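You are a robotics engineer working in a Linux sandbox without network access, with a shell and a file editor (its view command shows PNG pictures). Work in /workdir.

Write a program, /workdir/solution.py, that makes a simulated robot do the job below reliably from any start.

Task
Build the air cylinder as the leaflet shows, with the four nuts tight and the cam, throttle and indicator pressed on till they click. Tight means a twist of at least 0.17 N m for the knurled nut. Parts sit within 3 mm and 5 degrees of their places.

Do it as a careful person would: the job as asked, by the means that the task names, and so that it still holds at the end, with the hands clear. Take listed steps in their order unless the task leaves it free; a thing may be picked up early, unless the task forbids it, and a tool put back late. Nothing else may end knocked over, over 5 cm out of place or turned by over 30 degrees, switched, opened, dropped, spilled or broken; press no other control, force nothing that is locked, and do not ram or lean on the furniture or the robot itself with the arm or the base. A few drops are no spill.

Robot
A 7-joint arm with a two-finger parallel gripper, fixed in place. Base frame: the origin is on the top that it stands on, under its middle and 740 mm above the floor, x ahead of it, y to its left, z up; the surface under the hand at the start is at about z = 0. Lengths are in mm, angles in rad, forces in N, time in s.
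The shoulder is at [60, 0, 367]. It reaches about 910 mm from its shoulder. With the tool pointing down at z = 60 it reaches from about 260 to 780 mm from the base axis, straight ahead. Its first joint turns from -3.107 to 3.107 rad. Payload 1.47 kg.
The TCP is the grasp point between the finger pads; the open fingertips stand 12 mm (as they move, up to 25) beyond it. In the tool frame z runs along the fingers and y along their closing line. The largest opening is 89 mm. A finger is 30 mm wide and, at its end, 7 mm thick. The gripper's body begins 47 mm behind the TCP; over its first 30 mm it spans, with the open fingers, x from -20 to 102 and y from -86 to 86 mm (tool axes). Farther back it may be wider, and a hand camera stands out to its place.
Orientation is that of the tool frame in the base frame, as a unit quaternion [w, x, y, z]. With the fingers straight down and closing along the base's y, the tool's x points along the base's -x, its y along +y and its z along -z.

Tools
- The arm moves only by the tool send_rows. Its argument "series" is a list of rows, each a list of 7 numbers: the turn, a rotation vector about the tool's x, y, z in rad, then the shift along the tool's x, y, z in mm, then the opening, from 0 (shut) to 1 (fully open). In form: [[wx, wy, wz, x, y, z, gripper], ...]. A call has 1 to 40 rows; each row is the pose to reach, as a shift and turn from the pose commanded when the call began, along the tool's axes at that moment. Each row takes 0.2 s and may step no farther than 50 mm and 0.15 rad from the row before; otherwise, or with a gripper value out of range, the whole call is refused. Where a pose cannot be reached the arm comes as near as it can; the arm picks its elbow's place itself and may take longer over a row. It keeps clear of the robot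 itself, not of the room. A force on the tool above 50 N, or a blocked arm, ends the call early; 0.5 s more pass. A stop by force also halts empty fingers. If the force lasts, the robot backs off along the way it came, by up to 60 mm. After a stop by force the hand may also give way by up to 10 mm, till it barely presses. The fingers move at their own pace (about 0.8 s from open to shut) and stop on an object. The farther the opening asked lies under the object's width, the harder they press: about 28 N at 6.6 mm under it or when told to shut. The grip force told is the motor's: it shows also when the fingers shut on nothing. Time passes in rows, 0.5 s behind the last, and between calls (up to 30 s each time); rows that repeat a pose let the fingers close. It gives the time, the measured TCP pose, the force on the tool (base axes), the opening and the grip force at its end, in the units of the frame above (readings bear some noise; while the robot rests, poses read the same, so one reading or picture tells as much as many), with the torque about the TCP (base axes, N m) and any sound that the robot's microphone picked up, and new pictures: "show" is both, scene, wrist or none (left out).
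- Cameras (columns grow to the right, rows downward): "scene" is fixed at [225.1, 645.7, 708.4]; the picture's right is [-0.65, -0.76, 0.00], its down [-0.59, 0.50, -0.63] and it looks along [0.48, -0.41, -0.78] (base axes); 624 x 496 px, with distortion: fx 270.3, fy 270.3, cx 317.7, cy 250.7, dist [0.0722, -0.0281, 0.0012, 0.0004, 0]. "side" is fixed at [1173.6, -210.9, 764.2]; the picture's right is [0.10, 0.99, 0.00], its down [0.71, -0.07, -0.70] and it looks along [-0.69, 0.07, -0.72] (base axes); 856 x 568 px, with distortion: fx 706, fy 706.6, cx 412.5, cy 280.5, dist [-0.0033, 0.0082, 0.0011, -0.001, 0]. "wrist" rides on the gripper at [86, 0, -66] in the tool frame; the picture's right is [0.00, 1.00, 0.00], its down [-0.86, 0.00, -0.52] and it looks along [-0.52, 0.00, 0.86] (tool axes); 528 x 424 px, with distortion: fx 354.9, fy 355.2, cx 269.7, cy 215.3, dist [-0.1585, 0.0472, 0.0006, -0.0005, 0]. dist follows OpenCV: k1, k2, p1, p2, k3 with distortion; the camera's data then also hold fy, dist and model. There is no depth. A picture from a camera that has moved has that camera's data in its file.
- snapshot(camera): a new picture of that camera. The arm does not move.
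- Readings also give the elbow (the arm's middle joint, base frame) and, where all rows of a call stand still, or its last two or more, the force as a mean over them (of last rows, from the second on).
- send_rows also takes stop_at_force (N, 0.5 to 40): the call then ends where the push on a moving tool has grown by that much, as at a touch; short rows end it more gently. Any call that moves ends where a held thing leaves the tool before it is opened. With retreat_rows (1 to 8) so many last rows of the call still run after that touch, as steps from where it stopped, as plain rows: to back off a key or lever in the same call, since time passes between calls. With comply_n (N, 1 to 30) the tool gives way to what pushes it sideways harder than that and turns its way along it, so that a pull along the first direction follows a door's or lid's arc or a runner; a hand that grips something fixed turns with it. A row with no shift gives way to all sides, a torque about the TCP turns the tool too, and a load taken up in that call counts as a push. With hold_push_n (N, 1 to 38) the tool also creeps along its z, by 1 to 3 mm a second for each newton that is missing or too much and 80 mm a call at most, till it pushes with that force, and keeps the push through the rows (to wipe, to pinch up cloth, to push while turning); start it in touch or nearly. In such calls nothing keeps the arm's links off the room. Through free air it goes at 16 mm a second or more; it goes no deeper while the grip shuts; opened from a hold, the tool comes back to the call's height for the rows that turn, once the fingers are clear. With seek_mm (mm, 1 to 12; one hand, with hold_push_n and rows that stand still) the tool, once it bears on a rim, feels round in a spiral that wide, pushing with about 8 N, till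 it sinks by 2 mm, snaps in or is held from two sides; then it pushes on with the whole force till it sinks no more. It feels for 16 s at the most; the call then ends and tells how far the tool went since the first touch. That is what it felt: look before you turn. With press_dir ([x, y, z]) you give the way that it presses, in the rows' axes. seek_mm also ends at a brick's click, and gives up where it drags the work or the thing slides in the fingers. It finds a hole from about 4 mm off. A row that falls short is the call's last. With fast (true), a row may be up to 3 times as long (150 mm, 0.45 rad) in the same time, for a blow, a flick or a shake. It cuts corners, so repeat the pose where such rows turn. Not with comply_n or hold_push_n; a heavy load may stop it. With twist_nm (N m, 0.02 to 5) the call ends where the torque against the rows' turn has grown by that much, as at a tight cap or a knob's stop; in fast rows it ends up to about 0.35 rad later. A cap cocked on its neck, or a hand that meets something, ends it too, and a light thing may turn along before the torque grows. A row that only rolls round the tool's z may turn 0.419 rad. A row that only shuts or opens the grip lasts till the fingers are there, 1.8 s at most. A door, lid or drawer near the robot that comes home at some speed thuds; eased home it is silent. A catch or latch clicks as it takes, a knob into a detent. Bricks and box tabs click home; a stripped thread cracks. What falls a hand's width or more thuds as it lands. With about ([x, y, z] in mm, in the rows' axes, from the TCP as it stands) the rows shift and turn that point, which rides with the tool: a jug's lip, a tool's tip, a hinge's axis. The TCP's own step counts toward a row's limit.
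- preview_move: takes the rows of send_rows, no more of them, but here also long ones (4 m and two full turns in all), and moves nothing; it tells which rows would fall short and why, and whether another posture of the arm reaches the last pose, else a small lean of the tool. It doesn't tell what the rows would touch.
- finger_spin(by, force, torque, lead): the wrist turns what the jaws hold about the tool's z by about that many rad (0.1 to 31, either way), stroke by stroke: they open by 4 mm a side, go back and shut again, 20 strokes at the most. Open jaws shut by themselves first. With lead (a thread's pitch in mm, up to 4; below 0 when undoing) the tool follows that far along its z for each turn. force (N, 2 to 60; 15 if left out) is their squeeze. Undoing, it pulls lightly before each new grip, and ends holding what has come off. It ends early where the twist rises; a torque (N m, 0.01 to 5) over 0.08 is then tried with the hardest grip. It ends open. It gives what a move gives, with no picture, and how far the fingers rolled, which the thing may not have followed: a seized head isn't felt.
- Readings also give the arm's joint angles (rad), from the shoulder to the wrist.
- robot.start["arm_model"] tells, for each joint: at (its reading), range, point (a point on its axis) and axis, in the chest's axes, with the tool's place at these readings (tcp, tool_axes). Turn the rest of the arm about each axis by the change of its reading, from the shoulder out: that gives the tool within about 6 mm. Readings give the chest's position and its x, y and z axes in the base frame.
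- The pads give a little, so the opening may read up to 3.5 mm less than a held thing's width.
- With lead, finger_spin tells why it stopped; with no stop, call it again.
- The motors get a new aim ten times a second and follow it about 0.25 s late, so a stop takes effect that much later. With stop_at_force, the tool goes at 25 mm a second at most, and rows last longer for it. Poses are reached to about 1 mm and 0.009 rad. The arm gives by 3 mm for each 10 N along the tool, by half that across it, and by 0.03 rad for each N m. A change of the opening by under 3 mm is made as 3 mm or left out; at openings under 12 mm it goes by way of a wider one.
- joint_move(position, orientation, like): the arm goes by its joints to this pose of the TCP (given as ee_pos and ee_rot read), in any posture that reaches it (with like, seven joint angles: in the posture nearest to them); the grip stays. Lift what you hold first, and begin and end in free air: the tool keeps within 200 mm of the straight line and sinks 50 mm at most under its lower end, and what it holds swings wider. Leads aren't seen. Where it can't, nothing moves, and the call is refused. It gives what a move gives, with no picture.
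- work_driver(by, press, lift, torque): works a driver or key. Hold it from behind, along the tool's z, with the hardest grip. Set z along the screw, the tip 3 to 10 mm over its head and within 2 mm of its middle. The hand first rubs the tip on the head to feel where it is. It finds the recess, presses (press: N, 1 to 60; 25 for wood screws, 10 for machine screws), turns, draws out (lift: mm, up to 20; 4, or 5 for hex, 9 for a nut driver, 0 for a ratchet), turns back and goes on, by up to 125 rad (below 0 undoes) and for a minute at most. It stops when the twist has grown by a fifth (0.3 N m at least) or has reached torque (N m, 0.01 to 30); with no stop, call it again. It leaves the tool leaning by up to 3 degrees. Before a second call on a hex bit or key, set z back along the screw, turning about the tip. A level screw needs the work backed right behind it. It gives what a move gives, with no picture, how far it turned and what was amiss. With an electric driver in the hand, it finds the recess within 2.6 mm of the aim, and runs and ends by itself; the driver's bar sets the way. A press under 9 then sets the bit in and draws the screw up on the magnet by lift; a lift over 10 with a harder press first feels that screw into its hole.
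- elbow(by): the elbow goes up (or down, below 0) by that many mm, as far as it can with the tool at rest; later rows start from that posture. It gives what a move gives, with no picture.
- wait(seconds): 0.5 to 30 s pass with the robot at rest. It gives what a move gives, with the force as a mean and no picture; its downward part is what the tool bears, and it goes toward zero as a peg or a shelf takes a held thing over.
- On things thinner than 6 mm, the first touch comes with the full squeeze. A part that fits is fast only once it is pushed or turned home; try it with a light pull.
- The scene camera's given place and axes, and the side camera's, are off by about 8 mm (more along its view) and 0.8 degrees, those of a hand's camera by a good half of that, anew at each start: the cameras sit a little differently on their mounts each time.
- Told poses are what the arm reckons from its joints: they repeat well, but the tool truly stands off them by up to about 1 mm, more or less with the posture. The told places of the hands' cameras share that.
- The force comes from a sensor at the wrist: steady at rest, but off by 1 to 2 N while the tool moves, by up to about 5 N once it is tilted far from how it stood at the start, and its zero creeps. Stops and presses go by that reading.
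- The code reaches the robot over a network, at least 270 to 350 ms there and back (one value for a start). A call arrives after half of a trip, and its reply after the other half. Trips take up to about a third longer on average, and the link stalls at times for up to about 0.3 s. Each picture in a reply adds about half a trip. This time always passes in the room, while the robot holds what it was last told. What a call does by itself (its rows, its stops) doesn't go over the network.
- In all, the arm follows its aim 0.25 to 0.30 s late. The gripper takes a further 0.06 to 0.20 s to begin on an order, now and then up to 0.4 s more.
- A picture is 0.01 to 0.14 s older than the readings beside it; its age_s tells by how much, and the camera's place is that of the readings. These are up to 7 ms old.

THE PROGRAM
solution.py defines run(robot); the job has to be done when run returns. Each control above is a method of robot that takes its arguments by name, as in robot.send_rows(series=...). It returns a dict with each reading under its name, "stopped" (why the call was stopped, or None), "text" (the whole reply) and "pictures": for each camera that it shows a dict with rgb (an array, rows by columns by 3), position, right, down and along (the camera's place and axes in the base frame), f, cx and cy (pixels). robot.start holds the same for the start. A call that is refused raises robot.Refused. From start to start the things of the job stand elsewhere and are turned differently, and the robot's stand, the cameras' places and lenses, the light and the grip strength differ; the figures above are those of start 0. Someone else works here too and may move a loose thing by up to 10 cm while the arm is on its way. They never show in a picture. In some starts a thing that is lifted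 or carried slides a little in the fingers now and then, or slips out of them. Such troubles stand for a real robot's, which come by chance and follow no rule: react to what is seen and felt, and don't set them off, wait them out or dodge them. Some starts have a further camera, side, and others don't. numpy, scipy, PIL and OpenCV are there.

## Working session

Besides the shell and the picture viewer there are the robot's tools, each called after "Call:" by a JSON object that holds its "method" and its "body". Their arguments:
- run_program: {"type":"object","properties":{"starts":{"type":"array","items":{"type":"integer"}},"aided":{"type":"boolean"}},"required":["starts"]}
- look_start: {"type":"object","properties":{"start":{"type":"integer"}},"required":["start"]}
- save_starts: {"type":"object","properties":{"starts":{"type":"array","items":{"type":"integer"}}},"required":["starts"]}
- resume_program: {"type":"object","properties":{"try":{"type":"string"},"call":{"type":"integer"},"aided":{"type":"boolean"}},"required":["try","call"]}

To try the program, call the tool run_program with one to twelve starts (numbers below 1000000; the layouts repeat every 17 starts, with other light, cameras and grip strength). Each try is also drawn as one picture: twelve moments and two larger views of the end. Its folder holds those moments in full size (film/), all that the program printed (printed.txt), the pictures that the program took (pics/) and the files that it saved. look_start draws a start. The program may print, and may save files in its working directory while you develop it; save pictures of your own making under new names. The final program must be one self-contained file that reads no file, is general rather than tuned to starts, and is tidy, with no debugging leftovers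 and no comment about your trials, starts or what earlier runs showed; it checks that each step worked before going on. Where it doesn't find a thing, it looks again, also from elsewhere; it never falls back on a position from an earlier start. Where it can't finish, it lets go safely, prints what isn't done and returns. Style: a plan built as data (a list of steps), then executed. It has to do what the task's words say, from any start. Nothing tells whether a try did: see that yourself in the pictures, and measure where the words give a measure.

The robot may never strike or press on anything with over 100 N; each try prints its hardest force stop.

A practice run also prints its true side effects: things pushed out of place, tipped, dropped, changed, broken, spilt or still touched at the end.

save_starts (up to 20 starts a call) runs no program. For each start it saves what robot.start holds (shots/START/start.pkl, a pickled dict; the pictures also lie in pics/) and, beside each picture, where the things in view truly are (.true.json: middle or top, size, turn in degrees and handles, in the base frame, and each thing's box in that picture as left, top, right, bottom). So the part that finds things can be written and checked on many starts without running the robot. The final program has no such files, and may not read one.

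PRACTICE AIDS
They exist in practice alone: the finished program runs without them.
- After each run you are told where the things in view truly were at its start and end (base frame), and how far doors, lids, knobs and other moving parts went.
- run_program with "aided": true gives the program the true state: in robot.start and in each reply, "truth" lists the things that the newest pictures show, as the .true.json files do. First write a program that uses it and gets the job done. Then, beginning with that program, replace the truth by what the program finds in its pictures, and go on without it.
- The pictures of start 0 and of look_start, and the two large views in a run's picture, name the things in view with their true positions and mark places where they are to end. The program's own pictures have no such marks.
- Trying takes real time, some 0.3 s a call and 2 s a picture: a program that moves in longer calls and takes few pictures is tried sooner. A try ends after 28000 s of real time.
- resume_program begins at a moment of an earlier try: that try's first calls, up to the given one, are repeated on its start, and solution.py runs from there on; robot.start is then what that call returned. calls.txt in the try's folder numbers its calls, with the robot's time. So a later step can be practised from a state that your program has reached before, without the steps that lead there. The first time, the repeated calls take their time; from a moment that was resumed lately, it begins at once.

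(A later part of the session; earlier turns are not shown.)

```bash
cd /workdir && cat src/p4_find.py src/p5_arm.py
```

```text
# ---------------------------------------------------------------- the table

class Terrain:
    """The height of what stands at each place of the table, all things widened by a margin."""

    CORNER, SIZE = np.array([-300, -1100]), (2200, 1500)

    def __init__(self, solids, margin):
        self.heights = np.zeros(self.SIZE, np.int16)
        hulls = [apply(pose, hull) for shape, pose in solids for hull in shape.hulls]
        for hull in sorted(hulls, key=lambda points: points[:, 2].max()):
            outline = cv2.convexHull(np.rint(hull[:, :2] - self.CORNER).astype(np.int32))
            top = round(hull[:, 2].max())
            cv2.fillConvexPoly(self.heights, outline, top)
            cv2.polylines(self.heights, [outline], True, top, 2 * margin)

    def height(self, points):
        x, y = np.clip(np.rint(points[:, :2] - self.CORNER).astype(int), 0, np.array(self.SIZE[::-1]) - 1).T
        return self.heights[y, x]

    def depth(self, points):
        """How far the points would have to rise to be clear of everything."""
        return float((self.height(points) - points[:, 2]).max())


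@dataclass(eq=False)
class Thing:
    name: str
    pose: np.ndarray
    lost: bool = False      # then the pose tells where to begin looking
    merit: float = 0        # how surely it was seen
    failed: list = field(default_factory=list)  # poses of the hand that did not get hold of it

    @property
    def kind(self):
        return KINDS[self.name]

    @property
    def middle(self):
        return apply(self.pose, UP * self.kind.height / 2)

    @property
    def lying(self):
        return math.sin(tilt_of(self.pose)) > 0.2

    @property
    def upended(self):
        return tilt_of(self.pose) > 3


class Table:
    """What is known of the things on the table."""

    def __init__(self):
        self.fixtures = [(PEDESTAL, np.eye(4))]
        self.base = None
        self.built = []     # the steps whose parts are in their places
        self.loose = []
        self.outline = None

    def build(self, part, step):
        self.loose.remove(part)
        self.built.append(step)

    def unbuild(self, step):
        self.built.remove(step)
        self.loose.append(Thing(step.name, self.base @ step.seat, lost=True))

    def assembly(self, base):
        return [(BASE, base)] + [(KINDS[step.name].shape, base @ step.seat) for step in self.built]

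    def solids(self, without=None, assembly=True, plate=True):
        solids = self.fixtures + [(thing.kind.shape, thing.pose) for thing in self.loose
                                  if thing is not without and not thing.lost]
        if assembly and self.base is not None:
            solids += self.assembly(self.base)
        return solids + [(PLATE, np.eye(4))] * plate

    def inside(self, point):
        """How far a point is from the table's edge."""
        return cv2.pointPolygonTest(self.outline, (float(point[0]), float(point[1])), True)


# ---------------------------------------------------------------- finding things

MIN_OVERLAP, MIN_MATCH = 0.42, 0.33     # of its colours and of its edges, for a thing to count as seen


def nudged(kind, pose, x):
    """A pose shifted along the table and turned about the thing's middle."""
    middle = frame(apply(pose, UP * kind.height / 2))
    return middle @ planar(*x) @ inverse(middle) @ pose


def rested(kind, pose):
    """The nearest pose in which a part rests on the table."""
    tilt = math.radians(min(kind.tilts, key=lambda degrees: abs(math.radians(degrees) - tilt_of(pose))))
    yaw = heading(pose[:3, 2] if math.sin(tilt) > 0.2 else pose[:3, 0] * math.cos(tilt))
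    return kind.resting(apply(pose, UP * kind.height / 2) * (1, 1, 0), yaw, tilt)


def refine(kind, pose, views, spread, lift=0.001):
    """Fit a resting part's place and turn to pictures; gives the pose and how well the edges match."""
    turns = kind.shape.boxes.size or math.sin(tilt_of(pose)) > 0.2
    found = fit(lambda x: [(view, kind.shape, nudged(kind, pose, x)) for view in views], np.zeros(4),
                (spread, spread, spread / 20 if turns else 1e-4, lift), (2.5 * spread, 1.5 * spread, 2, 1.5))
    return nudged(kind, pose, found.x), found.match


def closed(mask, radius):
    size = 2 * math.ceil(radius) + 1
    return cv2.morphologyEx(mask.view(np.uint8), cv2.MORPH_CLOSE, cv2.getStructuringElement(cv2.MORPH_ELLIPSE, (size, size)))


def middle_of(pixels):
    """The middle of the area that pixels span."""
    sums = cv2.moments(cv2.convexHull(pixels.astype(np.float32)))
    return np.array([sums["m10"], sums["m01"]]) / max(sums["m00"], 1e-9)


def patches(view, mask, z, least, most):
    """The middles, in pixels, of a mask's patches that measure from least to most across at the level z."""
    joined = closed(mask, min(2 * view.scale(view.onto(view.lens[:2, 2], z)[0]), 6))
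    for outline in cv2.findContours(joined, cv2.RETR_LIST, cv2.CHAIN_APPROX_SIMPLE)[0]:
        if cv2.contourArea(cv2.convexHull(outline)) > 12 and cv2.contourArea(outline, True) < 0:
            middle = middle_of(outline)
            if least < 2 * cv2.minEnclosingCircle(outline)[1] / view.scale(view.onto(middle, z)[0]) < most:
                yield middle


def overlap(view, clear, kind, pose):
    """How well a thing at a pose covers the patch of its colours, from 0 to 1; None if it is mostly hidden."""
    local = inverse(view.pose) @ pose
    hulls = [apply(local, hull) for hull in kind.shape.hulls]
    if min(hull[:, 2].min() for hull in hulls) < 25:
        return None
    drawn, scale = [view.pixels(hull) for hull in hulls], view.scale(pose[:3, 3])
    low, high = np.rint(np.vstack(drawn).min(0) - 6 * scale), np.vstack(drawn).max(0) + 6 * scale
    if (high < 0).any() or (low > view.size).any():
        return None
    solids = np.full((high - low).astype(int)[::-1], -1, np.int16)
    for k in np.argsort([-np.linalg.norm(hull.mean(0)) for hull in hulls]):
        cv2.fillConvexPoly(solids, cv2.convexHull(np.rint(8 * (drawn[k] - low)).astype(np.int32)), int(k), shift=3)

    def window(mask):
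        return cv2.warpAffine(mask.view(np.uint8), np.c_[np.eye(2), -low], solids.shape[::-1], flags=cv2.INTER_NEAREST) > 0

    counted, painted = window(clear), np.array([*kind.colours, ""], str)[solids]
    if counted[painted == kind.colours[0]].mean() < 0.55:
        return None
    shares = []
    for colour in dict.fromkeys(filter(None, kind.colours)):
        own = painted == colour
        shown = closed(window(view.shows(colour)) | own & window(view.glare), min(2 * scale, 6)) > 0
        judged = counted & (own | (solids < 0))
        if (own & counted).sum() > 5:
            shares.append((own & shown & judged).sum() / ((own | shown) & judged).sum())
    return float(np.average(shares, weights=(2, 1)[:len(shares)])) if shares else None


def guesses(view, clear, name, tilts, level, fits):
    """For each patch of a kind's colour, the resting poses that cover it best."""
    kind = KINDS[name]
    coloured = np.vstack([hull for hull, colour in zip(kind.shape.hulls, kind.colours) if colour == kind.colours[0]])
    centre = (coloured.min(0) + coloured.max(0)) / 2
    across = 2 * np.linalg.norm(coloured - centre, axis=1).max()
    for pixel in patches(view, view.shows(kind.colours[0]) & clear, level + 10, 0.45 * across, 1.4 * across + 12):
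        for tilt in np.radians(tilts):
            lying, rated = math.sin(tilt) > 0.2, []
            for yaw in np.arange(24) * math.tau / 24 if lying or kind.shape.boxes.size else [0.0]:
                pose = kind.resting(UP * level, yaw, tilt)
                middle = apply(pose, centre)
                target = view.onto(pixel, middle[2])[0]
                pose = shifted(pose, target - middle)
                pose = shifted(pose, target - view.onto(middle_of(view.project(apply(pose, coloured))), middle[2])[0])
                if fits(Thing(name, pose)):
                    rated.append((overlap(view, clear, kind, pose) or 0, yaw, pose))
            rated.sort(key=lambda one: -one[0])
            reverse = [one for one in rated if lying and abs(wrap(one[1] - rated[0][1])) > 2.6]
            yield from (pose for share, _, pose in rated[:1] + reverse[:1] if share > 0.35)


def find(name, views, solids, fits, tilts, levels=(0,)):
    """The things of a kind that show past these solids, the surest first; fits tells where one can be."""
    kind, found = KINDS[name], []
    for level in levels:
        clears = {view: view.clear_of(solids, level) for view in views}
        for view, pose in ((view, pose) for view in views for pose in guesses(view, clears[view], name, tilts, level, fits)):
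            pose, _ = refine(kind, pose, [view], 2.0)
            shares = {other: overlap(other, clear, kind, pose) for other, clear in clears.items()}
            shares = {other: share for other, share in shares.items() if share is not None}
            share = np.mean(list(shares.values()) or 0)
            if share > MIN_OVERLAP:
                pose, match = refine(kind, pose, list(shares), 1.5, 3.0 if level else 0.001)
                usual = abs(tilt_of(pose) - math.radians(kind.tilts[0])) < 0.1
                if match > MIN_MATCH:
                    merit = share + 0.5 * match + 0.05 * usual - 0.1 * bool(level) - 0.15 / len(shares)
                    found.append(Thing(name, pose, merit=merit))
                    found[-1].info = np.round((merit, share, match, len(shares)), 2)  # DEV
    things = []
    for thing in sorted(found, key=lambda one: -one.merit):
        if all(apart(thing.middle, other.middle) > 18 for other in things):
            things.append(thing)
    return things


def bases_in(view, near=None, built=()):
    """The poses of the base that go with a pair of blue ports, or lie about near, with their fits; best first."""
    tops = [view.onto(pixel, PORT_TOP)[0] for pixel in patches(view, view.shows("blue"), PORT_TOP, 9, 26)]
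    poses = [] if near is None else [near @ planar(x, y) for x in (-5, 0, 5) for y in (-5, 0, 5)]
    for a, b in itertools.permutations(tops, 2):
        if abs(apart(a, b) - 44) < 6:
            poses.append(planar(*a[:2], heading(b - a)) @ planar(*np.negative(THROTTLE_PORT)))
    fits = [fit(lambda x: [(view, BASE, pose @ twist(x))], np.zeros(6), (5, 5, 4, 0.01, 0.01, 0.05), (8, 5, 3, 2),
                [(shape, pose @ seat) for shape, seat in built]) for pose in poses]
    return sorted(((found.match, pose @ twist(found.x)) for found, pose in zip(fits, poses) if found.count > 120),
                  key=lambda one: -one[0])


CELL = 5                # of the plan of the table


def from_above(views, colour):
    """For each cell of the table's plan, the share of the views that show a colour there."""
    x, y = np.meshgrid(*(np.arange(0, count, CELL) + start for count, start in zip(Terrain.SIZE[::-1], Terrain.CORNER)))
    cells = np.c_[x.ravel(), y.ravel(), np.zeros(x.size)]
    votes, voters = np.zeros((2, *x.shape), np.float32)
    for view in views:
        pixels = view.project(cells).reshape(*x.shape, 2).astype(np.float32)
        clear = view.clear_of([])
        votes += cv2.remap((clear & view.shows(colour)).view(np.uint8), pixels, None, cv2.INTER_NEAREST)
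        voters += cv2.remap(clear.view(np.uint8), pixels, None, cv2.INTER_NEAREST)
    return votes / np.maximum(voters, 1)


def find_outline(views):
    """The corners of the green table, or None."""
    green = cv2.morphologyEx((from_above(views, "table") > 0.6).view(np.uint8), cv2.MORPH_OPEN, np.ones((7, 7), np.uint8))
    pieces = cv2.findContours(green, cv2.RETR_EXTERNAL, cv2.CHAIN_APPROX_SIMPLE)[0]
    if not pieces:
        return None
    return (cv2.boxPoints(cv2.minAreaRect(max(pieces, key=cv2.contourArea))) * CELL + Terrain.CORNER).astype(np.float32)


def find_leaflet(views, outline):
    """The leaflet's pose, from its foot: a long white edge within the table, with green before and beside it."""
    within = cv2.fillConvexPoly(np.zeros(np.array(Terrain.SIZE) // CELL, np.uint8),
                                np.rint((outline - Terrain.CORNER) / CELL).astype(np.int32), 1)
    plan = cv2.erode(within, np.ones((9, 9), np.uint8)) * (from_above(views, "white") - from_above(views, "table"))
    grid = np.dstack([*np.meshgrid(*[np.arange(-260, 261, CELL)] * 2), np.zeros((105, 105))])
    best = []
    for yaw in np.radians(np.arange(0, 360, 4)):
        x, y, _ = (grid @ planar(0, 0, yaw)[:3, :3]).transpose(2, 0, 1)
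        sheet = (abs(x) < 210) & (y > 0) & (y < 40)
        around = (abs(x) < 245) & (y > -30) & (y < 20) & ~sheet
        _, merit, _, cell = cv2.minMaxLoc(cv2.filter2D(plan, -1, sheet / sheet.sum() - around / around.sum()))
        best.append((merit, *(np.multiply(cell, CELL) + Terrain.CORNER), yaw))
    merit, *place = max(best)
    rough = planar(*place)
    found = max((fit(lambda x: [(view, SHEET, rough @ planar(*x)) for view in views], (along, 0, 0), (15, 8, 0.04), (10, 6, 3, 2))
                 for along in (-20, 0, 20)), key=lambda one: one.match)
    note("leaflet", merit, found)  # DEV
    return rough @ planar(*found.x) if merit > 0.9 else None


def wall_behind(leaflet, outline):
    """The pose of the wall, which runs along the table's edge behind the leaflet."""
    middle = outline.mean(0)
    edges = [(a + b) / 2 - middle for a, b in zip(outline, np.roll(outline, 1, axis=0))]
    back = max(edges, key=lambda edge: unit(edge) @ leaflet[:2, 1])
    return planar(*(middle + back), heading(back) - QUARTER)


# ---------------------------------------------------------------- the arm

class Trouble(Exception):
    """A step did not go as it should."""


class Kinematics:
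    """Foretells the arm's posture; like the arm itself, it turns the joints as little as it can."""

    LINK = np.vstack([circle(0, 0, -58 * math.cos(a), 58 * math.sin(a), 10) for a in (0.3, 0.9, QUARTER)])
    ELBOW = circle(0, 0, 0, 105, 20)

    def __init__(self, start):
        model, chest = start["arm_model"], np.array(start["chest position"])
        self.zero, self.limits = np.array(model["at"]), np.array(model["range"]) + (0.07, -0.07)
        self.limits[3, 0] = 0.45  # short of a straight elbow
        self.points = np.array(model["point"]) + chest
        self.axes = np.array([unit(axis) for axis in model["axis"]])
        self.tool = frame(model["tcp"] + chest, squared_up(model["tool_axes"]))
        self.shoulder = self.points[1] * (1, 1, 0)

    def forward(self, joints):
        """The tool's pose, and a point and the axis of each joint."""
        turn, shift, points, axes = np.eye(3), np.zeros(3), [], []
        for point, axis, angle in zip(self.points, self.axes, joints - self.zero):
            points.append(turn @ point + shift)
            axes.append(turn @ axis)
            turn = turn @ cv2.Rodrigues(axis * angle)[0]
            shift = points[-1] - turn @ point
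        return frame(shift, turn) @ self.tool, np.array(points), np.array(axes)

    def solve(self, pose, joints=None):
        """Joint angles for a pose, near the given ones or with the elbow up; None if out of reach."""
        if joints is None:
            swing = heading(apply(pose, -247 * UP) - self.shoulder)
            joints = np.array([swing, 0.3, 0, 1.7, 0, 1.2, wrap(swing - yaw_and_pitch(pose)[0])])
        for _ in range(25):
            joints = np.clip(joints, *self.limits.T)
            tool, points, axes = self.forward(joints)
            miss = np.r_[pose[:3, 3] - tool[:3, 3], 300 * cv2.Rodrigues(pose[:3, :3] @ tool[:3, :3].T)[0][:, 0]]
            if np.abs(miss).max() < 0.3:
                return joints
            slopes = np.c_[np.cross(axes, tool[:3, 3] - points), 300 * axes].T
            step = slopes.T @ np.linalg.solve(slopes @ slopes.T + 20 * np.eye(6), miss)
            joints = joints + step * min(1, 0.5 / np.abs(step).max())
        return None

    def forearm(self, joints):
        """Points round the elbow and on the underside of the forearm and the wrist. Both joints bulge to one side."""
        _, points, axes = self.forward(joints)
        middles = [points[5] - axes[4] * back for back in range(0, 300, 40)] + [points[6] - axes[6] * 97]
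        middles += [middle - 33 * axes[5] for middle in middles[:3]]
        return np.vstack([points[3] + self.ELBOW, points[3] - 28 * axes[3] + self.ELBOW,
                          *(middle + self.LINK for middle in middles)])

    def polar(self, pose):
        """A hand pose as radius, azimuth, height, yaw from the azimuth, and pitch."""
        yaw, pitch = yaw_and_pitch(pose)
        azimuth = heading(pose[:3, 3] - self.shoulder)
        return np.array([apart(pose[:3, 3], self.shoulder), azimuth, pose[2, 3], wrap(yaw - azimuth), pitch])

    def from_polar(self, polar):
        radius, azimuth, height, roll, pitch = polar
        return hand_pose(self.shoulder + radius * toward(azimuth) + height * UP, azimuth + roll, pitch)


class Arm:
    """Moves to poses in the base frame, and keeps the latest readings."""

    def __init__(self, robot):
        self.robot = robot
        self.kinematics = Kinematics(robot.start)
        self.camera = Camera()
        self.clicks = 0
        self.opening = MAX_GAP
        self.read(robot.start)
        self.aim = self.pose    # the pose that the arm was last told

    def read(self, reply):
        w, x, y, z = reply["ee_rot"]
        self.pose = frame(reply["ee_pos"], Rotation.from_quat([x, y, z, w]).as_matrix())
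        self.joints = np.array(reply["joint angles"])
        self.force = np.array(reply["force"])
        self.gap = reply["finger_gap"]
        self.stopped = reply["stopped"] or ""
        self.clicks += any(sound in (reply.get("heard") or "") for sound in ("snap", "click"))

    def command(self, control, **arguments):
        try:
            self.read(control(**arguments))
        except self.robot.Refused as refusal:
            raise Trouble(f"a move was refused: {refusal}") from refusal

    def row(self, pose):
        step = inverse(self.aim) @ pose
        return [*rotvec(step).tolist(), *step[:3, 3].tolist(), self.opening / MAX_GAP]

    def follow(self, poses, opening=None, **options):
        """Pass through poses, one a row. True if nothing stopped the arm."""
        if opening is not None:
            self.opening = min(opening, MAX_GAP)
        for first in range(0, len(poses), 40):
            some = poses[first:first + 40]
            self.command(self.robot.send_rows, series=[self.row(pose) for pose in some], **options)
            aim = frame(some[-1][:3, 3], rotvec(some[-1]))
            miss = inverse(aim) @ self.pose
            if self.stopped or np.linalg.norm(miss[:3, 3]) > 8 or np.linalg.norm(rotvec(miss)) > 0.08:
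                self.aim = self.pose
                return False
            self.aim = blend(aim, self.pose, 0.3) if np.linalg.norm(self.force) < 2.5 else aim
        return True

    def go(self, pose, step=30.0, rest=0, **options):
        """Go straight to a pose."""
        way = inverse(self.aim) @ pose
        count = math.ceil(max(np.linalg.norm(way[:3, 3]) / step, np.linalg.norm(rotvec(way)) / 0.12, 1))
        return self.follow([blend(self.aim, pose, k / count) for k in range(1, count + 1)] + [pose] * rest, **options)

    def roll(self, angle, step=0.4, **options):
        """Turn about the tool's own axis; a positive angle drives a right-hand thread in."""
        angles = np.linspace(0, angle, math.ceil(abs(angle) / step) + 1)
        return self.follow([self.aim @ planar(0, 0, a) for a in angles], **options)

    def jaws(self, opening):
        self.follow([self.aim] * 2, opening)

    def seek(self, width, force):
        """Feel round for the hole under the held part, and push the part down into it."""
        self.command(self.robot.send_rows, series=[self.row(self.aim)] * 5, seek_mm=width, hold_push_n=force,
                     press_dir=(-self.aim[2, :3]).tolist())
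        self.aim = self.pose

    def twist_home(self, torque):
        """Turn what the jaws hold with the hardest grip, and open them. True if it bore the torque."""
        self.command(self.robot.finger_spin, by=1.0, force=28, torque=torque)
        self.aim, self.opening = self.pose, self.gap
        return "torque asked" in self.stopped

    def unfold(self, pose):
        """Take up the plainest posture, at a pose nearby. The hand needs free air all round."""
        x, y, z, w = Rotation.from_matrix(pose[:3, :3]).as_quat().tolist()
        try:
            self.command(self.robot.joint_move, position=pose[:3, 3].tolist(), orientation=[w, x, y, z],
                         like=self.kinematics.solve(pose).tolist())
        except Trouble:
            note("REFUSED joint_move", self.joints)  # DEV
            self.command(self.robot.elbow, by=300)
        self.aim = self.pose

    def look(self):
        return self.camera.view(self.robot.snapshot(camera="wrist")["pictures"]["wrist"], self.pose[:3, 3], self.gap)
```

```bash
cd /workdir && cat src/p6_plan.py
```

```text
# ---------------------------------------------------------------- planning moves

PAD_DEPTH = 12          # how far behind the fingertips a part is held, where there is room
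PAD_EDGES = [(10, 6), (-10, 6)]     # where it is held that stands close beside something: aside, and how deep
SPARE_OPENING = 16
MAX_ROLL = 2.85         # of the hand's yaw from its azimuth
MAX_DROP = 3.5          # from which a part may be let go where the fingers meet the table first
TOPPLE = 0.3            # how far a part that stood on its head may be left to tip onto its side
MAX_DEAD_ENDS = 60      # resting poses that are tried and lead nowhere
PITCHES = np.radians(np.arange(-45, 91, 7.5))


@dataclass(frozen=True)
class Ease:
    """How awkward a move may be."""
    elbow: float            # the least bends of the posture
    wrist: float            # well below zero the wrist has flipped over
    odd_grips: bool = False  # by a part's ends, or with the edges of the pads


EASY, STRAINED = Ease(0.75, -0.55), Ease(0.52, -2, True)
EASES = (EASY, Ease(0.52, -0.55), Ease(0.52, -0.55, True), STRAINED)


@dataclass(frozen=True)
class Move:
    """One handling of a part: the hand comes down to entry, takes the part at pick and lets it go at place."""
    pick: np.ndarray
    entry: np.ndarray
    width: float
    opening: float
    held: np.ndarray        # the part's pose in the tool's frame
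    place: np.ndarray = None
    final: bool = False

    def points(self, kind):
        """Points on the hand and on the part in it."""
        return np.vstack([hand_points(self.width), apply(self.held, kind.shape.corners)])


def way_in(pick, points):
    """The pose from which the hand gets to pick past the stand's plate, or None."""
    low, high = (PLATE.boxes[0] + (-5, 5)).T
    for back in (0, 25, 50):
        entry = pick @ frame((0, 0, -back))
        way = [blend(pick, entry, k / 4) for k in range(4)] + [raised(entry, rise) for rise in range(0, 110, 12)]
        swept = np.vstack([apply(pose, points) for pose in way])
        if not ((swept > low) & (swept < high)).all(1).any():
            return entry
    return None


def endwise(held):
    """Whether a part is held by its two ends."""
    return abs(held[1, 2]) > 0.9


def centred(held):
    """A part's pose in the tool's frame once the jaws have lined it up between them."""
    if endwise(held):
        return held
    station = held[:3, 3] + held[:3, 2] * ((18 * UP - held[:3, 3]) @ held[:3, 2])
    axis = unit(held[:3, 2] * (1, 0, 1))
    foot = station * (1, 0, 1) - axis * ((station - held[:3, 3]) @ held[:3, 2])
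    return frame(foot, np.column_stack([np.cross((0, 1, 0), axis), (0, 1, 0), axis]))


def placing(held, foot, yaw, lean=0.0):
    """The hand's pose that brings the held part's foot to a place, its axis leaning towards yaw."""
    hand = hand_pose((0, 0, 0), yaw, wrap(math.atan2(held[0, 2], -held[2, 2]) - lean))
    return shifted(hand, foot - (hand @ held)[:3, 3])


class Planner:
    """Finds grasps, places and routes that the arm can reach without touching anything."""

    def __init__(self, arm, table):
        self.arm, self.table, self.kinematics = arm, table, arm.kinematics
        self.ease = EASY

    def posture(self, pose, terrain, joints=None, ease=None):
        """The joint angles at a pose, if it is in reach with the forearm clear."""
        joints = self.kinematics.solve(pose, joints)
        if joints is None or abs(joints[4]) > 2.3 or joints[5] < (ease or self.ease).wrist:
            return None
        return joints if terrain.depth(self.kinematics.forearm(joints)) < -5 else None

    def at_ease(self, plan, lack):
        """What a way of planning gives at the greatest ease at which it gives anything."""
        for ease in EASES:
            self.ease = ease
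            found = plan()
            self.ease = EASY
            if found is not None:
                note("ease", ease) if ease is not EASY else None  # DEV
                return found
        raise Trouble(f"there is {lack}")

    def reachable(self, pose, terrain):
        """Whether the hand can come down to a pose from above."""
        low = self.posture(pose, terrain) if abs(self.kinematics.polar(pose)[3]) < MAX_ROLL else None
        high = None if low is None else self.posture(raised(pose, 80), terrain, low)
        return high is not None and min(low[3], high[3]) > self.ease.elbow

    def trace(self, poses, joints, terrain, ease):
        """The joint angles after passing through poses, or None if the arm cannot follow them."""
        for pose in poses:
            before, joints = joints, self.posture(pose, terrain, joints, ease)
            if joints is None or np.abs(joints - before).max() > 0.7:
                return None
        return joints

    def course(self, stations, points, floor, step, terrain):
        """Poses that swing from station to station, no higher than it takes to clear the terrain."""
        def spaced(knots, length, angle):
            r, azimuth, z, roll, pitch = np.diff(knots, axis=0).T
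            way = np.sqrt(r ** 2 + z ** 2 + (azimuth * np.maximum(knots[1:, 0], knots[:-1, 0])) ** 2)
            ends = np.r_[0, np.cumsum(np.maximum(way / length, np.hypot(azimuth + roll, pitch) / angle) + 1e-6)]
            at = np.linspace(0, ends[-1], math.ceil(ends[-1]) + 1)
            return np.column_stack([np.interp(at, ends, column) for column in knots.T])

        knots = [stations[0]]
        for a, b in itertools.pairwise(stations):
            leg = spaced(np.array([a, b]) * (1, 1, 0, 1, 1), 15, 0.08)
            leg[-1, 2] = b[2]
            knots.extend(leg[1:])
        knots = np.array(knots)
        heights = []
        for knot in knots:
            there = apply(self.kinematics.from_polar(knot), points)
            heights.append(knot[2] + max(terrain.depth(there) + 15, floor - there[:, 2].min(), 0))
        far = np.abs(np.subtract.outer(range(len(knots)), range(len(knots))))
        knots[:, 2] = np.max(np.array(heights) - 25 * np.maximum(far - 1, 0), axis=1)
        return [self.kinematics.from_polar(knot) for knot in spaced(np.vstack([stations[0], knots]), step, 0.13)[1:]]

    def route(self, start, joints, goal, points, carried=None, eases=(EASY, STRAINED)):
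        """Poses from start to goal or to above it, and the joint angles at the end, or None if these are in doubt."""
        terrain = Terrain(self.table.solids(without=carried), 18)
        floor, step = (25, 18) if carried else (145, 40)
        first, last = self.kinematics.polar(start), self.kinematics.polar(goal)
        out, back = (np.array([np.clip(r, 450, 560), azimuth, max(z, 260), roll, 0])
                     for r, azimuth, z, roll, _ in (first, last))
        for ease, between in itertools.product(eases, ([], [out], [back], [out, back])):
            poses = self.course([first, *between, last], points, floor, step, terrain)
            end = self.trace(poses, joints, terrain, ease)
            if end is not None:
                break
        return poses, end

    def viewpoint(self, target, distance, roll, pitch):
        """A route to where the camera looks at a point, as near this distance, roll and pitch as can be."""
        terrain = Terrain(self.table.solids(), 18)
        azimuth = heading(target - self.kinematics.shoulder)
        options = itertools.product((1, 1.35, 1.7), np.linspace(-2.7, 2.7, 19), (-0.25, 0, 0.2, 0.4, 0.6, 0.85))
        for far, turn, lean in sorted(options, key=lambda one: 7 * one[0] + abs(one[1] - roll) + 3 * abs(one[2] - pitch)):
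            hand = hand_pose((0, 0, 0), azimuth + turn, lean)
            pose = shifted(hand, target - apply(hand @ TOLD_MOUNT, UP * distance * far))
            if terrain.depth(apply(pose, EMPTY_HAND)) < -15 and self.reachable(pose, terrain):
                poses, end = self.route(self.arm.aim, self.arm.joints, pose, EMPTY_HAND)
                if end is not None:
                    return poses
        return None

    def utmost_roll(self, wanted):
        """How near to a roll the hand can turn on the spot, before a joint's end or the room stops the arm."""
        terrain, joints = Terrain(self.table.fixtures, 15), self.arm.joints
        radius, azimuth, height, reached, pitch = self.kinematics.polar(self.arm.aim)
        for roll in np.linspace(reached, wanted, 25)[1:]:
            pose = self.kinematics.from_polar((radius, azimuth, height, roll, pitch))
            joints = self.posture(pose, terrain, joints, STRAINED)
            if joints is None or terrain.depth(apply(pose, EMPTY_HAND)) > 0:
                break
            reached = roll
        return reached

    def pressing(self, top):
        """The pose at which the tips of the shut fingers stand on a point of the assembly."""
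        terrain = Terrain(self.table.solids(), 4)
        azimuth = heading(top - self.kinematics.shoulder)
        hands = [hand_pose((0, 0, 0), azimuth + roll, pitch)
                 for pitch in (0, -0.12, 0.12) for roll in sorted(np.arange(-2.6, 2.7, 0.2), key=abs)]
        poses = [shifted(hand, top - apply(hand, UP * fingertips(0))) for hand in hands]
        poses = [pose for pose in poses if terrain.depth(apply(raised(pose, 4), hand_points(0))) < 0]
        return self.at_ease(lambda: next((pose for pose in poses if self.reachable(pose, terrain)), None), "no room to press")

    def arrival(self, start, joints, stops, points, carried=None):
        """The joint angles after a route and the way down through stops, or None if the arm cannot get there."""
        eases = [EASY, STRAINED] if self.ease is STRAINED else [EASY]
        poses, end = self.route(start, joints, raised(stops[0], 30), points, carried, eases)
        if end is None:
            return None
        down = [blend(poses[-1], stops[0], k / 4) for k in range(1, 4)] + stops
        return self.trace(down, end, Terrain(self.table.solids(without=carried), 14), self.ease)

    def grasp(self, part, grip, yaw, pitch, skew, pad, terrain):
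        """The grasp with this attitude, as deep as the terrain allows or at a point of the pads; None if there is no room."""
        along = part.kind.height * abs(math.sin(skew))
        opening = min(round(grip.width + SPARE_OPENING + along), MAX_GAP)
        aside, depth = pad or (0, PAD_DEPTH)
        tip = fingertips(grip.width)
        hand = hand_pose((0, 0, 0), yaw + skew, pitch)
        middle = apply(hand, (aside, 0, tip - depth))
        corner = apply(hand, (-15 * np.clip(pitch / 0.3, -1, 1), 0, tip))
        inward = middle - corner
        station = apply(part.pose, UP * grip.station)
        for contact in [0] if pad else np.arange(inward[2], 4.5, -1.0):
            pick = shifted(hand, station - (middle if pad else corner + inward * contact / inward[2]))
            short = terrain.depth(apply(pick, hand_points(opening, grip.width))) + 1.5
            if short <= 0:
                entry = way_in(pick, hand_points(opening, grip.width))
                lined_up = frame(station) @ planar(0, 0, skew) @ frame(-station) @ part.pose
                return None if entry is None else Move(pick, entry, grip.width, opening, inverse(pick) @ lined_up)
            if contact - short < 4.5:
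                break
        return None

    def attitudes(self, part, final):
        """The grips, yaws, pitches, skews and points of the pads that a part may be taken with, the plainest first."""
        kind, azimuth, square = part.kind, self.kinematics.polar(part.pose)[1], part.kind.shape.boxes.size
        along = heading(part.pose[:3, 2])
        if part.lying:
            skews = [0] if final or square else [0, 0.3, -0.3, 0.6, -0.6]
            ways = list(itertools.product((along, along + math.pi), skews))
        elif square:
            ways = [(heading(part.pose[:3, 0]) + k * QUARTER, 0) for k in range(4)]
        else:
            ways = [(azimuth + roll, 0) for roll in np.linspace(-2.7, 2.7, 19)]
        if final and kind.tips is not None:
            grip = Grip(kind.tips + 5, kind.grips[0].width)
            ways.sort(key=lambda way: abs(wrap(way[0] - azimuth)))
            return [(grip, yaw, 0, 0, (0, 5)) for yaw, _ in ways if tilt_of(part.pose) < 0.2]
        holds = list(itertools.product(enumerate(kind.grips), ways))
        odd = self.ease.odd_grips and not (final or square)
        if odd and abs(part.pose[2, 2]) < 0.3 and kind.height < 75:
            holds += [((6, Grip(kind.height / 2, kind.height)), (along + turn, 0)) for turn in (QUARTER, -QUARTER)]
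        best_pitch, options = 1.0 if part.lying and final else 0.0, []
        for ((rank, grip), (yaw, skew)), pitch in itertools.product(holds, PITCHES):
            cost = abs(pitch - best_pitch) + 0.25 * abs(wrap(yaw - azimuth)) + 2 * abs(skew) + 0.4 * rank
            options.append((cost, grip, yaw, pitch, skew, None))
            if odd and abs(pitch) < 0.6:
                options += [(cost + 3, grip, yaw, pitch, skew, pad) for pad in PAD_EDGES]
        return [option[1:] for option in sorted(options, key=lambda option: option[0])]

    def grasps(self, part, final, terrain):
        """The grasps of a part for which there is room, but for those that have failed."""
        for attitude in self.attitudes(part, final):
            move = self.grasp(part, *attitude, terrain)
            if move and not any(alike(move.pick, pick) for pick in part.failed):
                yield move

    def seatings(self, part, move, step):
        """The poses from which the hand can set the held part in its place."""
        base = self.table.base
        foot = apply(base, (*step.at, step.release))
        if part.kind.tips is None:
            terrain = Terrain(self.table.solids(without=part), 2)
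            yaws = heading(-base[:3, 1]) + np.array(sorted(np.arange(-12, 12) * math.pi / 12, key=abs))
        else:  # the upright hand passes between the rods
            terrain = Terrain(self.table.solids(without=part, assembly=False), 5)
            azimuth = self.kinematics.polar(base)[1]
            yaws = sorted(heading(base[:3, 0]) + np.arange(4) * QUARTER, key=lambda yaw: abs(wrap(yaw - azimuth)))
        for yaw in yaws:
            place = placing(move.held, foot, yaw)
            points = apply(place, hand_points(move.width + 8, move.width))
            if terrain.depth(points) < 0 and self.reachable(place, terrain):
                yield place

    def free_spots(self, part):
        """Clear places well within reach, the nearest to the part and the base first."""
        terrain = Terrain(self.table.solids(without=part), 62)
        spots = np.array([self.kinematics.shoulder + radius * toward(azimuth)
                          for radius in range(380, 690, 30) for azimuth in np.arange(-1.5, 1.5, 0.06)])
        spots = [spot for spot in spots[terrain.height(spots) == 0] if self.table.inside(spot) > 75]
        chosen = []
        for spot in sorted(spots, key=lambda spot: apart(spot, part.middle) + 0.5 * apart(spot, self.table.base[:3, 3])):
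            if all(apart(spot, other) > 55 for other in chosen):
                chosen.append(spot)
        return chosen[:10]

    def restings(self, part, move, tilt, spots):
        """The poses from which the hand can leave the held part on the table at a tilt."""
        points, ways = hand_points(move.opening, move.width), []
        if endwise(move.held):
            there = hand_pose((0, 0, 0), 0) @ move.held
            hands = [hand_pose(rested(part.kind, there)[:3, 3] - there[:3, 3], 0)] if 0 < tilt < math.pi else []
        else:
            toppling = [tilt + TOPPLE] if 0 < tilt < math.pi and part.upended else []
            hands = [placing(move.held, part.kind.resting((0, 0, 0), 0, lean)[:3, 3], 0, lean)
                     for lean in {side * angle for angle in [tilt, *toppling] for side in (1, -1)}]
        for hand in hands:
            drop = max(1.5 - apply(hand, points)[:, 2].min(), 0)
            if drop < MAX_DROP:
                ways.append(raised(hand, drop))
        terrain = Terrain(self.table.solids(without=part), 8) if ways else None
        for spot, roll, hand in itertools.product(spots, sorted(np.arange(-2.5, 2.6, 0.5), key=abs), ways):
            place = planar(*spot[:2], heading(spot - self.kinematics.shoulder) + roll) @ hand
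            if terrain.depth(apply(place, points)) < -1 and self.reachable(place, terrain):
                yield place

    def moves(self, part, step, tilt):
        """For each grasp in reach, the poses that bring the part to its place or, given a tilt, to a free spot."""
        terrain, final = Terrain(self.table.solids(plate=False), 3), tilt is None
        spots, known = None if final else self.free_spots(part), {}
        for move in self.grasps(part, final, terrain):
            hold = tuple(move.held[[0, 2], 2:].round(1).ravel())
            if hold not in known:
                known[hold] = self.seatings(part, move, step) if final else self.restings(part, move, tilt, spots)
            known[hold], places, trial = itertools.tee(known[hold], 3)
            if (next(trial, None) is not None and self.reachable(move.entry, terrain)
                    and self.posture(move.pick, terrain) is not None):
                yield replace(move, final=final), places

    def best_move(self, part, step, stages, start, joints):
        """A move to the earliest stage that can be reached and from which an earlier one can; None if there is none."""
        dead_ends = []

        def leads_on(pose, place, joints, earlier):
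            if len(dead_ends) > MAX_DEAD_ENDS or any(alike(pose, other) for other in dead_ends):
                return False
            before, part.pose = part.pose, pose
            onward = self.best_move(part, step, earlier, place, joints)
            part.pose = before
            dead_ends.append(pose)
            return onward is not None

        for k, tilt in enumerate(stages):
            for move, places in itertools.islice(self.moves(part, step, tilt), 12):
                at_pick = self.arrival(start, joints, [move.entry, move.pick], EMPTY_HAND)
                for place in itertools.islice(places, 0 if at_pick is None else 40 if tilt else 5):
                    at_place = self.arrival(move.entry, at_pick, [place], move.points(part.kind), part)
                    if at_place is not None and (
                            move.final or leads_on(rested(part.kind, place @ move.held), place, at_place, stages[:k])):
                        return replace(move, place=place)
        return None

    def next_move(self, part, step):
        """The best move towards a part's place: straight there, else stood upright or laid down to be taken anew."""
        lying = math.radians(part.kind.tilts[-1])
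        stages = [None] + [0.0] * (part.kind.tips is not None) + [lying] + [math.pi] * part.upended
        try:
            return self.at_ease(lambda: self.best_move(part, step, stages, self.arm.aim, self.arm.joints),
                                f"no way to take the {part.name}")
        except Trouble:
            part.failed.clear()
            part.lost = True
            raise
```

```bash
cd /workdir && cat src/p7_look.py
```

```text
# ---------------------------------------------------------------- looking

LOOKOUTS = [(420, 0, 480), (560, 0, 450), (340, 0, 560)]    # places of the hand for a look all round
SIDES = [(2.1, 0), (0.6, -0.25), (0, 0.4), (-0.6, -0.25), (-2.1, 0)]    # rolls and pitches for a look from all sides
AROUND = [(0, 0.4), (1.8, 0.2), (-1.8, 0.2)]    # the same for a look at where a thing was
PERCHES = (7.6, 27.8, 100, 114, 126)    # levels of the assembly on which a fallen part may lie
SEEN_THROUGH = ("barrel", "spring")
SURE = 0.78             # the merit of a sighting that leaves no doubt
GONE = 0.35             # the coverage under which a thing has left its place


class Lookout:
    """Takes the camera to where it has to look, and keeps what is known of the table true to the pictures."""

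    def __init__(self, arm, table, planner):
        self.arm, self.table, self.planner = arm, table, planner

    def views_of(self, target, distance, attitudes):
        """Pictures of a point from those of the attitudes (roll, pitch) that the camera can get near to."""
        for roll, pitch in attitudes:
            route = self.planner.viewpoint(target, distance, roll, pitch)
            if route:
                if not self.arm.follow(route, MAX_GAP):
                    raise Trouble("the camera did not get to its viewpoint")
                yield self.arm.look()

    def survey(self):
        """Look all round, find what stands still, calibrate the camera on the base and take stock of the parts."""
        far = []
        for place in LOOKOUTS:
            self.arm.go(hand_pose(place, 0), 40)
            for yaw in np.linspace(-2.7, 2.7, 7):
                self.arm.go(hand_pose(place, yaw, -0.12), 40)
                far.append(self.arm.look())
            if self.find_fixtures(far):
                break
        else:
            raise Trouble("the base and the leaflet are not to be seen")
        close = list(self.views_of(apply(self.table.base, (0, -15, 65)), 230, SIDES))
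        self.calibrate(far, close)
        self.take_stock(far + close)

    def find_fixtures(self, views):
        """Find the table's edges, the leaflet, the wall and the base. True if all of them showed."""
        table, outline = self.table, find_outline(views)
        leaflet = None if outline is None else find_leaflet(views, outline)
        match, base = max((found for view in views for found in bases_in(view)), key=lambda one: one[0], default=(0, None))
        note("fixtures", match)  # DEV
        if leaflet is None or match < 0.45:
            return False
        table.outline, table.base = outline, flat(base)
        table.fixtures = [(PEDESTAL, np.eye(4)), (LEAFLET, leaflet), (WALL, wall_behind(leaflet, outline))]
        return True

    def calibrate(self, far, close):
        """Fit the camera's mount and the pose of the base to the pictures of the base from all sides."""
        camera, base = self.arm.camera, self.table.base
        sightings = [(view, inverse(view.pose) @ pose) for view in close for match, pose in bases_in(view, base)[:1] if match > 0.45]
        if len(sightings) < 2:
            raise Trouble("the base is not where it seemed to be")
        marks = np.array([(0, 0, 30), (30, 30, 120), (-30, -30, 120), (30, -60, 40), (-50, 50, 0)])
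        spread = np.array([5, 5, 8, 0.002, 0.002, 0.002, 20, 20, 0.1])

        def misses(x):
            mount, there = TOLD_MOUNT @ twist(x[:6]), apply(base @ planar(*x[6:]), marks)
            return np.r_[np.ravel([apply(view.tool @ mount @ seen, marks) - there for view, seen in sightings]), x / spread]

        def adopt(x):
            camera.mount, self.table.base = TOLD_MOUNT @ twist(x[:6]), base @ planar(*x[6:])
            return [(view, BASE, self.table.base) for view in far + close]

        found = fit(adopt, least_squares(misses, np.zeros(9), loss="soft_l1").x, spread, (5, 3, 2, 1.5))
        adopt(found.x)
        note("calib", len(sightings), found)  # DEV
        if found.match < 0.35:
            raise Trouble("the pictures of the base do not agree")

    def take_stock(self, views):
        """Find the loose things, and go looking for those that these pictures do not show."""
        table = self.table
        table.loose = []
        for name, kind in KINDS.items():
            found = find(name, views, table.solids(), self.is_possible, kind.tilts[:1])
            note("stock", name, [(thing.middle.round(), np.round(thing.info, 2)) for thing in found[:kind.count + 1]])  # DEV
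            table.loose += (found + [Thing(name, table.base, lost=True) for _ in range(kind.count)])[:kind.count]
        for thing in table.loose:
            if thing.lost:
                self.search(thing, views)

    def is_possible(self, thing):
        """Whether a thing could rest there: on the table, or on the assembly."""
        if apply(thing.pose, thing.kind.shape.corners)[:, 2].min() < 1:
            return self.table.inside(thing.middle) > 0
        return apart(thing.middle, apply(self.table.base, (0, -15, 0))) < 85

    def candidates(self, part, views, near=None):
        """The things of a part's kind that the pictures show, however they lie."""
        def fits(thing):
            return self.is_possible(thing) and (near is None or np.linalg.norm(thing.middle - near) < 60)

        perches = [level for level in PERCHES if level < part.middle[2] and apart(part.middle, self.table.base[:3, 3]) < 200]
        return find(part.name, views, self.table.solids(), fits, part.kind.tilts, [0, *perches])

    def coverage(self, view, thing, pose):
        """How well a loose thing at a pose covers the patch of its colours in a picture; None if it is hidden."""
        level = round(apply(pose, thing.kind.shape.corners)[:, 2].min())
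        return overlap(view, view.clear_of(self.table.solids(without=thing), level), thing.kind, pose)

    def watching(self, views):
        """Hands pictures on, and marks as lost the things that they show to have left their places."""
        for view in views:
            for thing in self.table.loose:
                share = None if thing.lost else self.coverage(view, thing, thing.pose)
                thing.lost |= share is not None and share < GONE
            yield view

    def sightings(self, part, views):
        """The things of a part's kind that show in these pictures and again from close by."""
        examined = []
        for view in views:
            for guess in self.candidates(part, [view])[:2]:
                if sum(apart(guess.middle, spot) < 25 for spot in examined) < 2:
                    examined.append(guess.middle)
                    roll = 1.2 * (len(examined) % 2) - 0.6
                    close = list(self.views_of(guess.middle, 240, [(roll - 0.9, 0), (roll + 0.9, 0.2)]))
                    found = close and self.candidates(part, [*close, view], guess.middle)
                    note("examined", part.name, guess.middle, guess.info, [(one.middle, round(tilt_of(one.pose), 2), one.info) for one in found])  # DEV
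                    yield from found[:1]

    def pursue(self, part, views):
        """Go through pictures till a lost part is surely seen, or else settle for its best sighting."""
        best = None
        for thing in self.sightings(part, views):
            if best is None or thing.merit > best.merit:
                best = thing
            if best.merit > SURE:
                break
        if best:
            part.pose, part.lost = best.pose, False

    def search(self, part, views):
        """Look for a lost part in these pictures, about where it last was, then all over the table.

        Things that it has knocked away on its way are followed, too.
        """
        table, last = self.table, part.middle * (1, 1, 0)
        others = [thing for thing in table.loose if not thing.lost]
        grid = np.array([(x, y, 0) for x in range(200, 900, 190) for y in range(-800, 900, 190)])
        grid = [spot for spot in grid[Terrain(table.fixtures, 1).height(grid) < 60] if table.inside(spot) > -30]
        grid.sort(key=lambda spot: apart(spot, last))
        tour = (self.views_of(spot, 420, [(roll, 0.3)]) for roll in (0, 2.4) for spot in grid)
        self.pursue(part, self.watching(itertools.chain(views, self.views_of(last, 380, AROUND), *tour)))
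        for thing in others:
            if thing.lost:
                note("knocked", thing.name, thing.middle)  # DEV
                self.pursue(thing, self.views_of(thing.middle, 380, AROUND))
                thing.lost = False

    def locate(self, name):
        """The loose part of a kind to be taken next: one that is lost, else the nearest to the base."""
        part = min((thing for thing in self.table.loose if thing.name == name),
                   key=lambda thing: (not thing.lost, apart(thing.middle, self.table.base[:3, 3])))
        if part.lost:
            self.search(part, [self.arm.look()])
        if part.lost:
            raise Trouble(f"the {name} is nowhere to be seen")
        return part

    def spot(self, part, spread):
        """Correct a part's pose from where the hand is now. False if the picture does not show it about there."""
        view = self.arm.look()
        pose, match = refine(part.kind, part.pose, [view], spread)
        share = self.coverage(view, part, pose)
        note("spot", part.name, pose[:3, 3] - part.pose[:3, 3], round(match, 2), share)  # DEV
        part.lost = match < MIN_MATCH / 2 or share is not None and match + share < MIN_MATCH + MIN_OVERLAP
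        if not part.lost:
            part.pose = pose
        return not part.lost

    def track_base(self, view, held=()):
        """Correct the pose of the base, which stands loose, from a close view. False if it is not about there."""
        base, built = self.table.base, self.table.built
        shown = [(BASE, np.eye(4))] + [(CAP, step.seat) for step in built if step.name == "cap"]
        found = fit(lambda x: [(view, shape, base @ planar(*x) @ pose) for shape, pose in shown],
                    (0, 0, 0), (1, 1, 0.003), (5, 3, 2, 1.5), [*self.table.assembly(base)[1:], *held])
        note("base", found)  # DEV
        if found.count > 60 and found.match > 0.35:
            self.table.base = base @ planar(*found.x)
        return found.count <= 60 or found.match > 0.25

    def refind_base(self):
        """Look at the base from farther off, and follow it to where it stands now."""
        table = self.table
        for view in self.views_of(apply(table.base, (0, -15, 50)), 330, SIDES[1:] + SIDES[:1]):
            sightings = bases_in(view, table.base, table.assembly(np.eye(4))[1:])
            note("refind", [(round(match, 2), (inverse(table.base) @ pose)[:3, 3]) for match, pose in sightings[:2]])  # DEV
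            if sightings and sightings[0][0] > 0.45:
                table.base = flat(sightings[0][1])
                self.track_base(view)
                return
        raise Trouble("the base is not to be seen")

    def track_held(self, view, kind, move):
        """The pose of the held part in the tool's frame, for it may have slid in the fingers."""
        there = view.tool @ move.held
        pivot = hand_pose(apply(view.tool, UP * (fingertips(move.width) - 6)), yaw_and_pitch(view.tool)[0])

        def slid(x):
            return pivot @ frame(x[:3], (0, x[3], 0)) @ inverse(pivot) @ there

        def fitted(drop, spread):
            return fit(lambda x: [(view, kind.shape, slid(x))], (0, 0, drop, 0), spread, (5, 3, 2, 1.5))

        still = fitted(0, (0.4, 0.5, 0.4, 0.015))
        moved = max((fitted(drop, (0.15, 0.5, 4, 0.05)) for drop in (0, 4, 8)), key=lambda one: one.match - 0.015 * abs(one.x[2]))
        shift = np.linalg.norm(view.outline(kind.shape, slid(moved.x)) - view.outline(kind.shape, there), axis=1).mean()
        note("held", still, moved, round(shift, 1))  # DEV
        if moved.match > max(still.match + 0.2, MIN_MATCH) and shift > 3.5:
            return inverse(view.tool) @ slid(moved.x)
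        return inverse(view.tool) @ slid(still.x * (0, still.match > MIN_MATCH, 0, 0))

    def is_seated(self, step, views, least, lifts=(0,)):
        """Whether the edges of a step's part show where it belongs, or by a lift above it, in one of the pictures."""
        shape = KINDS[step.name].shape
        others = [other for other in self.table.built if other.name not in SEEN_THROUGH and other is not step]
        for view in views:
            self.track_base(view)
            base = self.table.base
            hiding = [(BASE, base)] + [(KINDS[other.name].shape, base @ other.seat) for other in others]
            for lift in lifts:
                found = fit(lambda x: [(view, shape, shifted(base @ step.seat, x))], (0, 0, lift), (0.7, 0.7, 1.5), (3, 2, 1.5), hiding)
                note("seated", step.name, found)  # DEV
                if found.count > 20 and found.match > least:
                    return True
        return False

    def views_of_seat(self, step):
        return self.views_of(apply(self.table.base @ step.seat, UP * KINDS[step.name].height), 220, SIDES[1:4])
```

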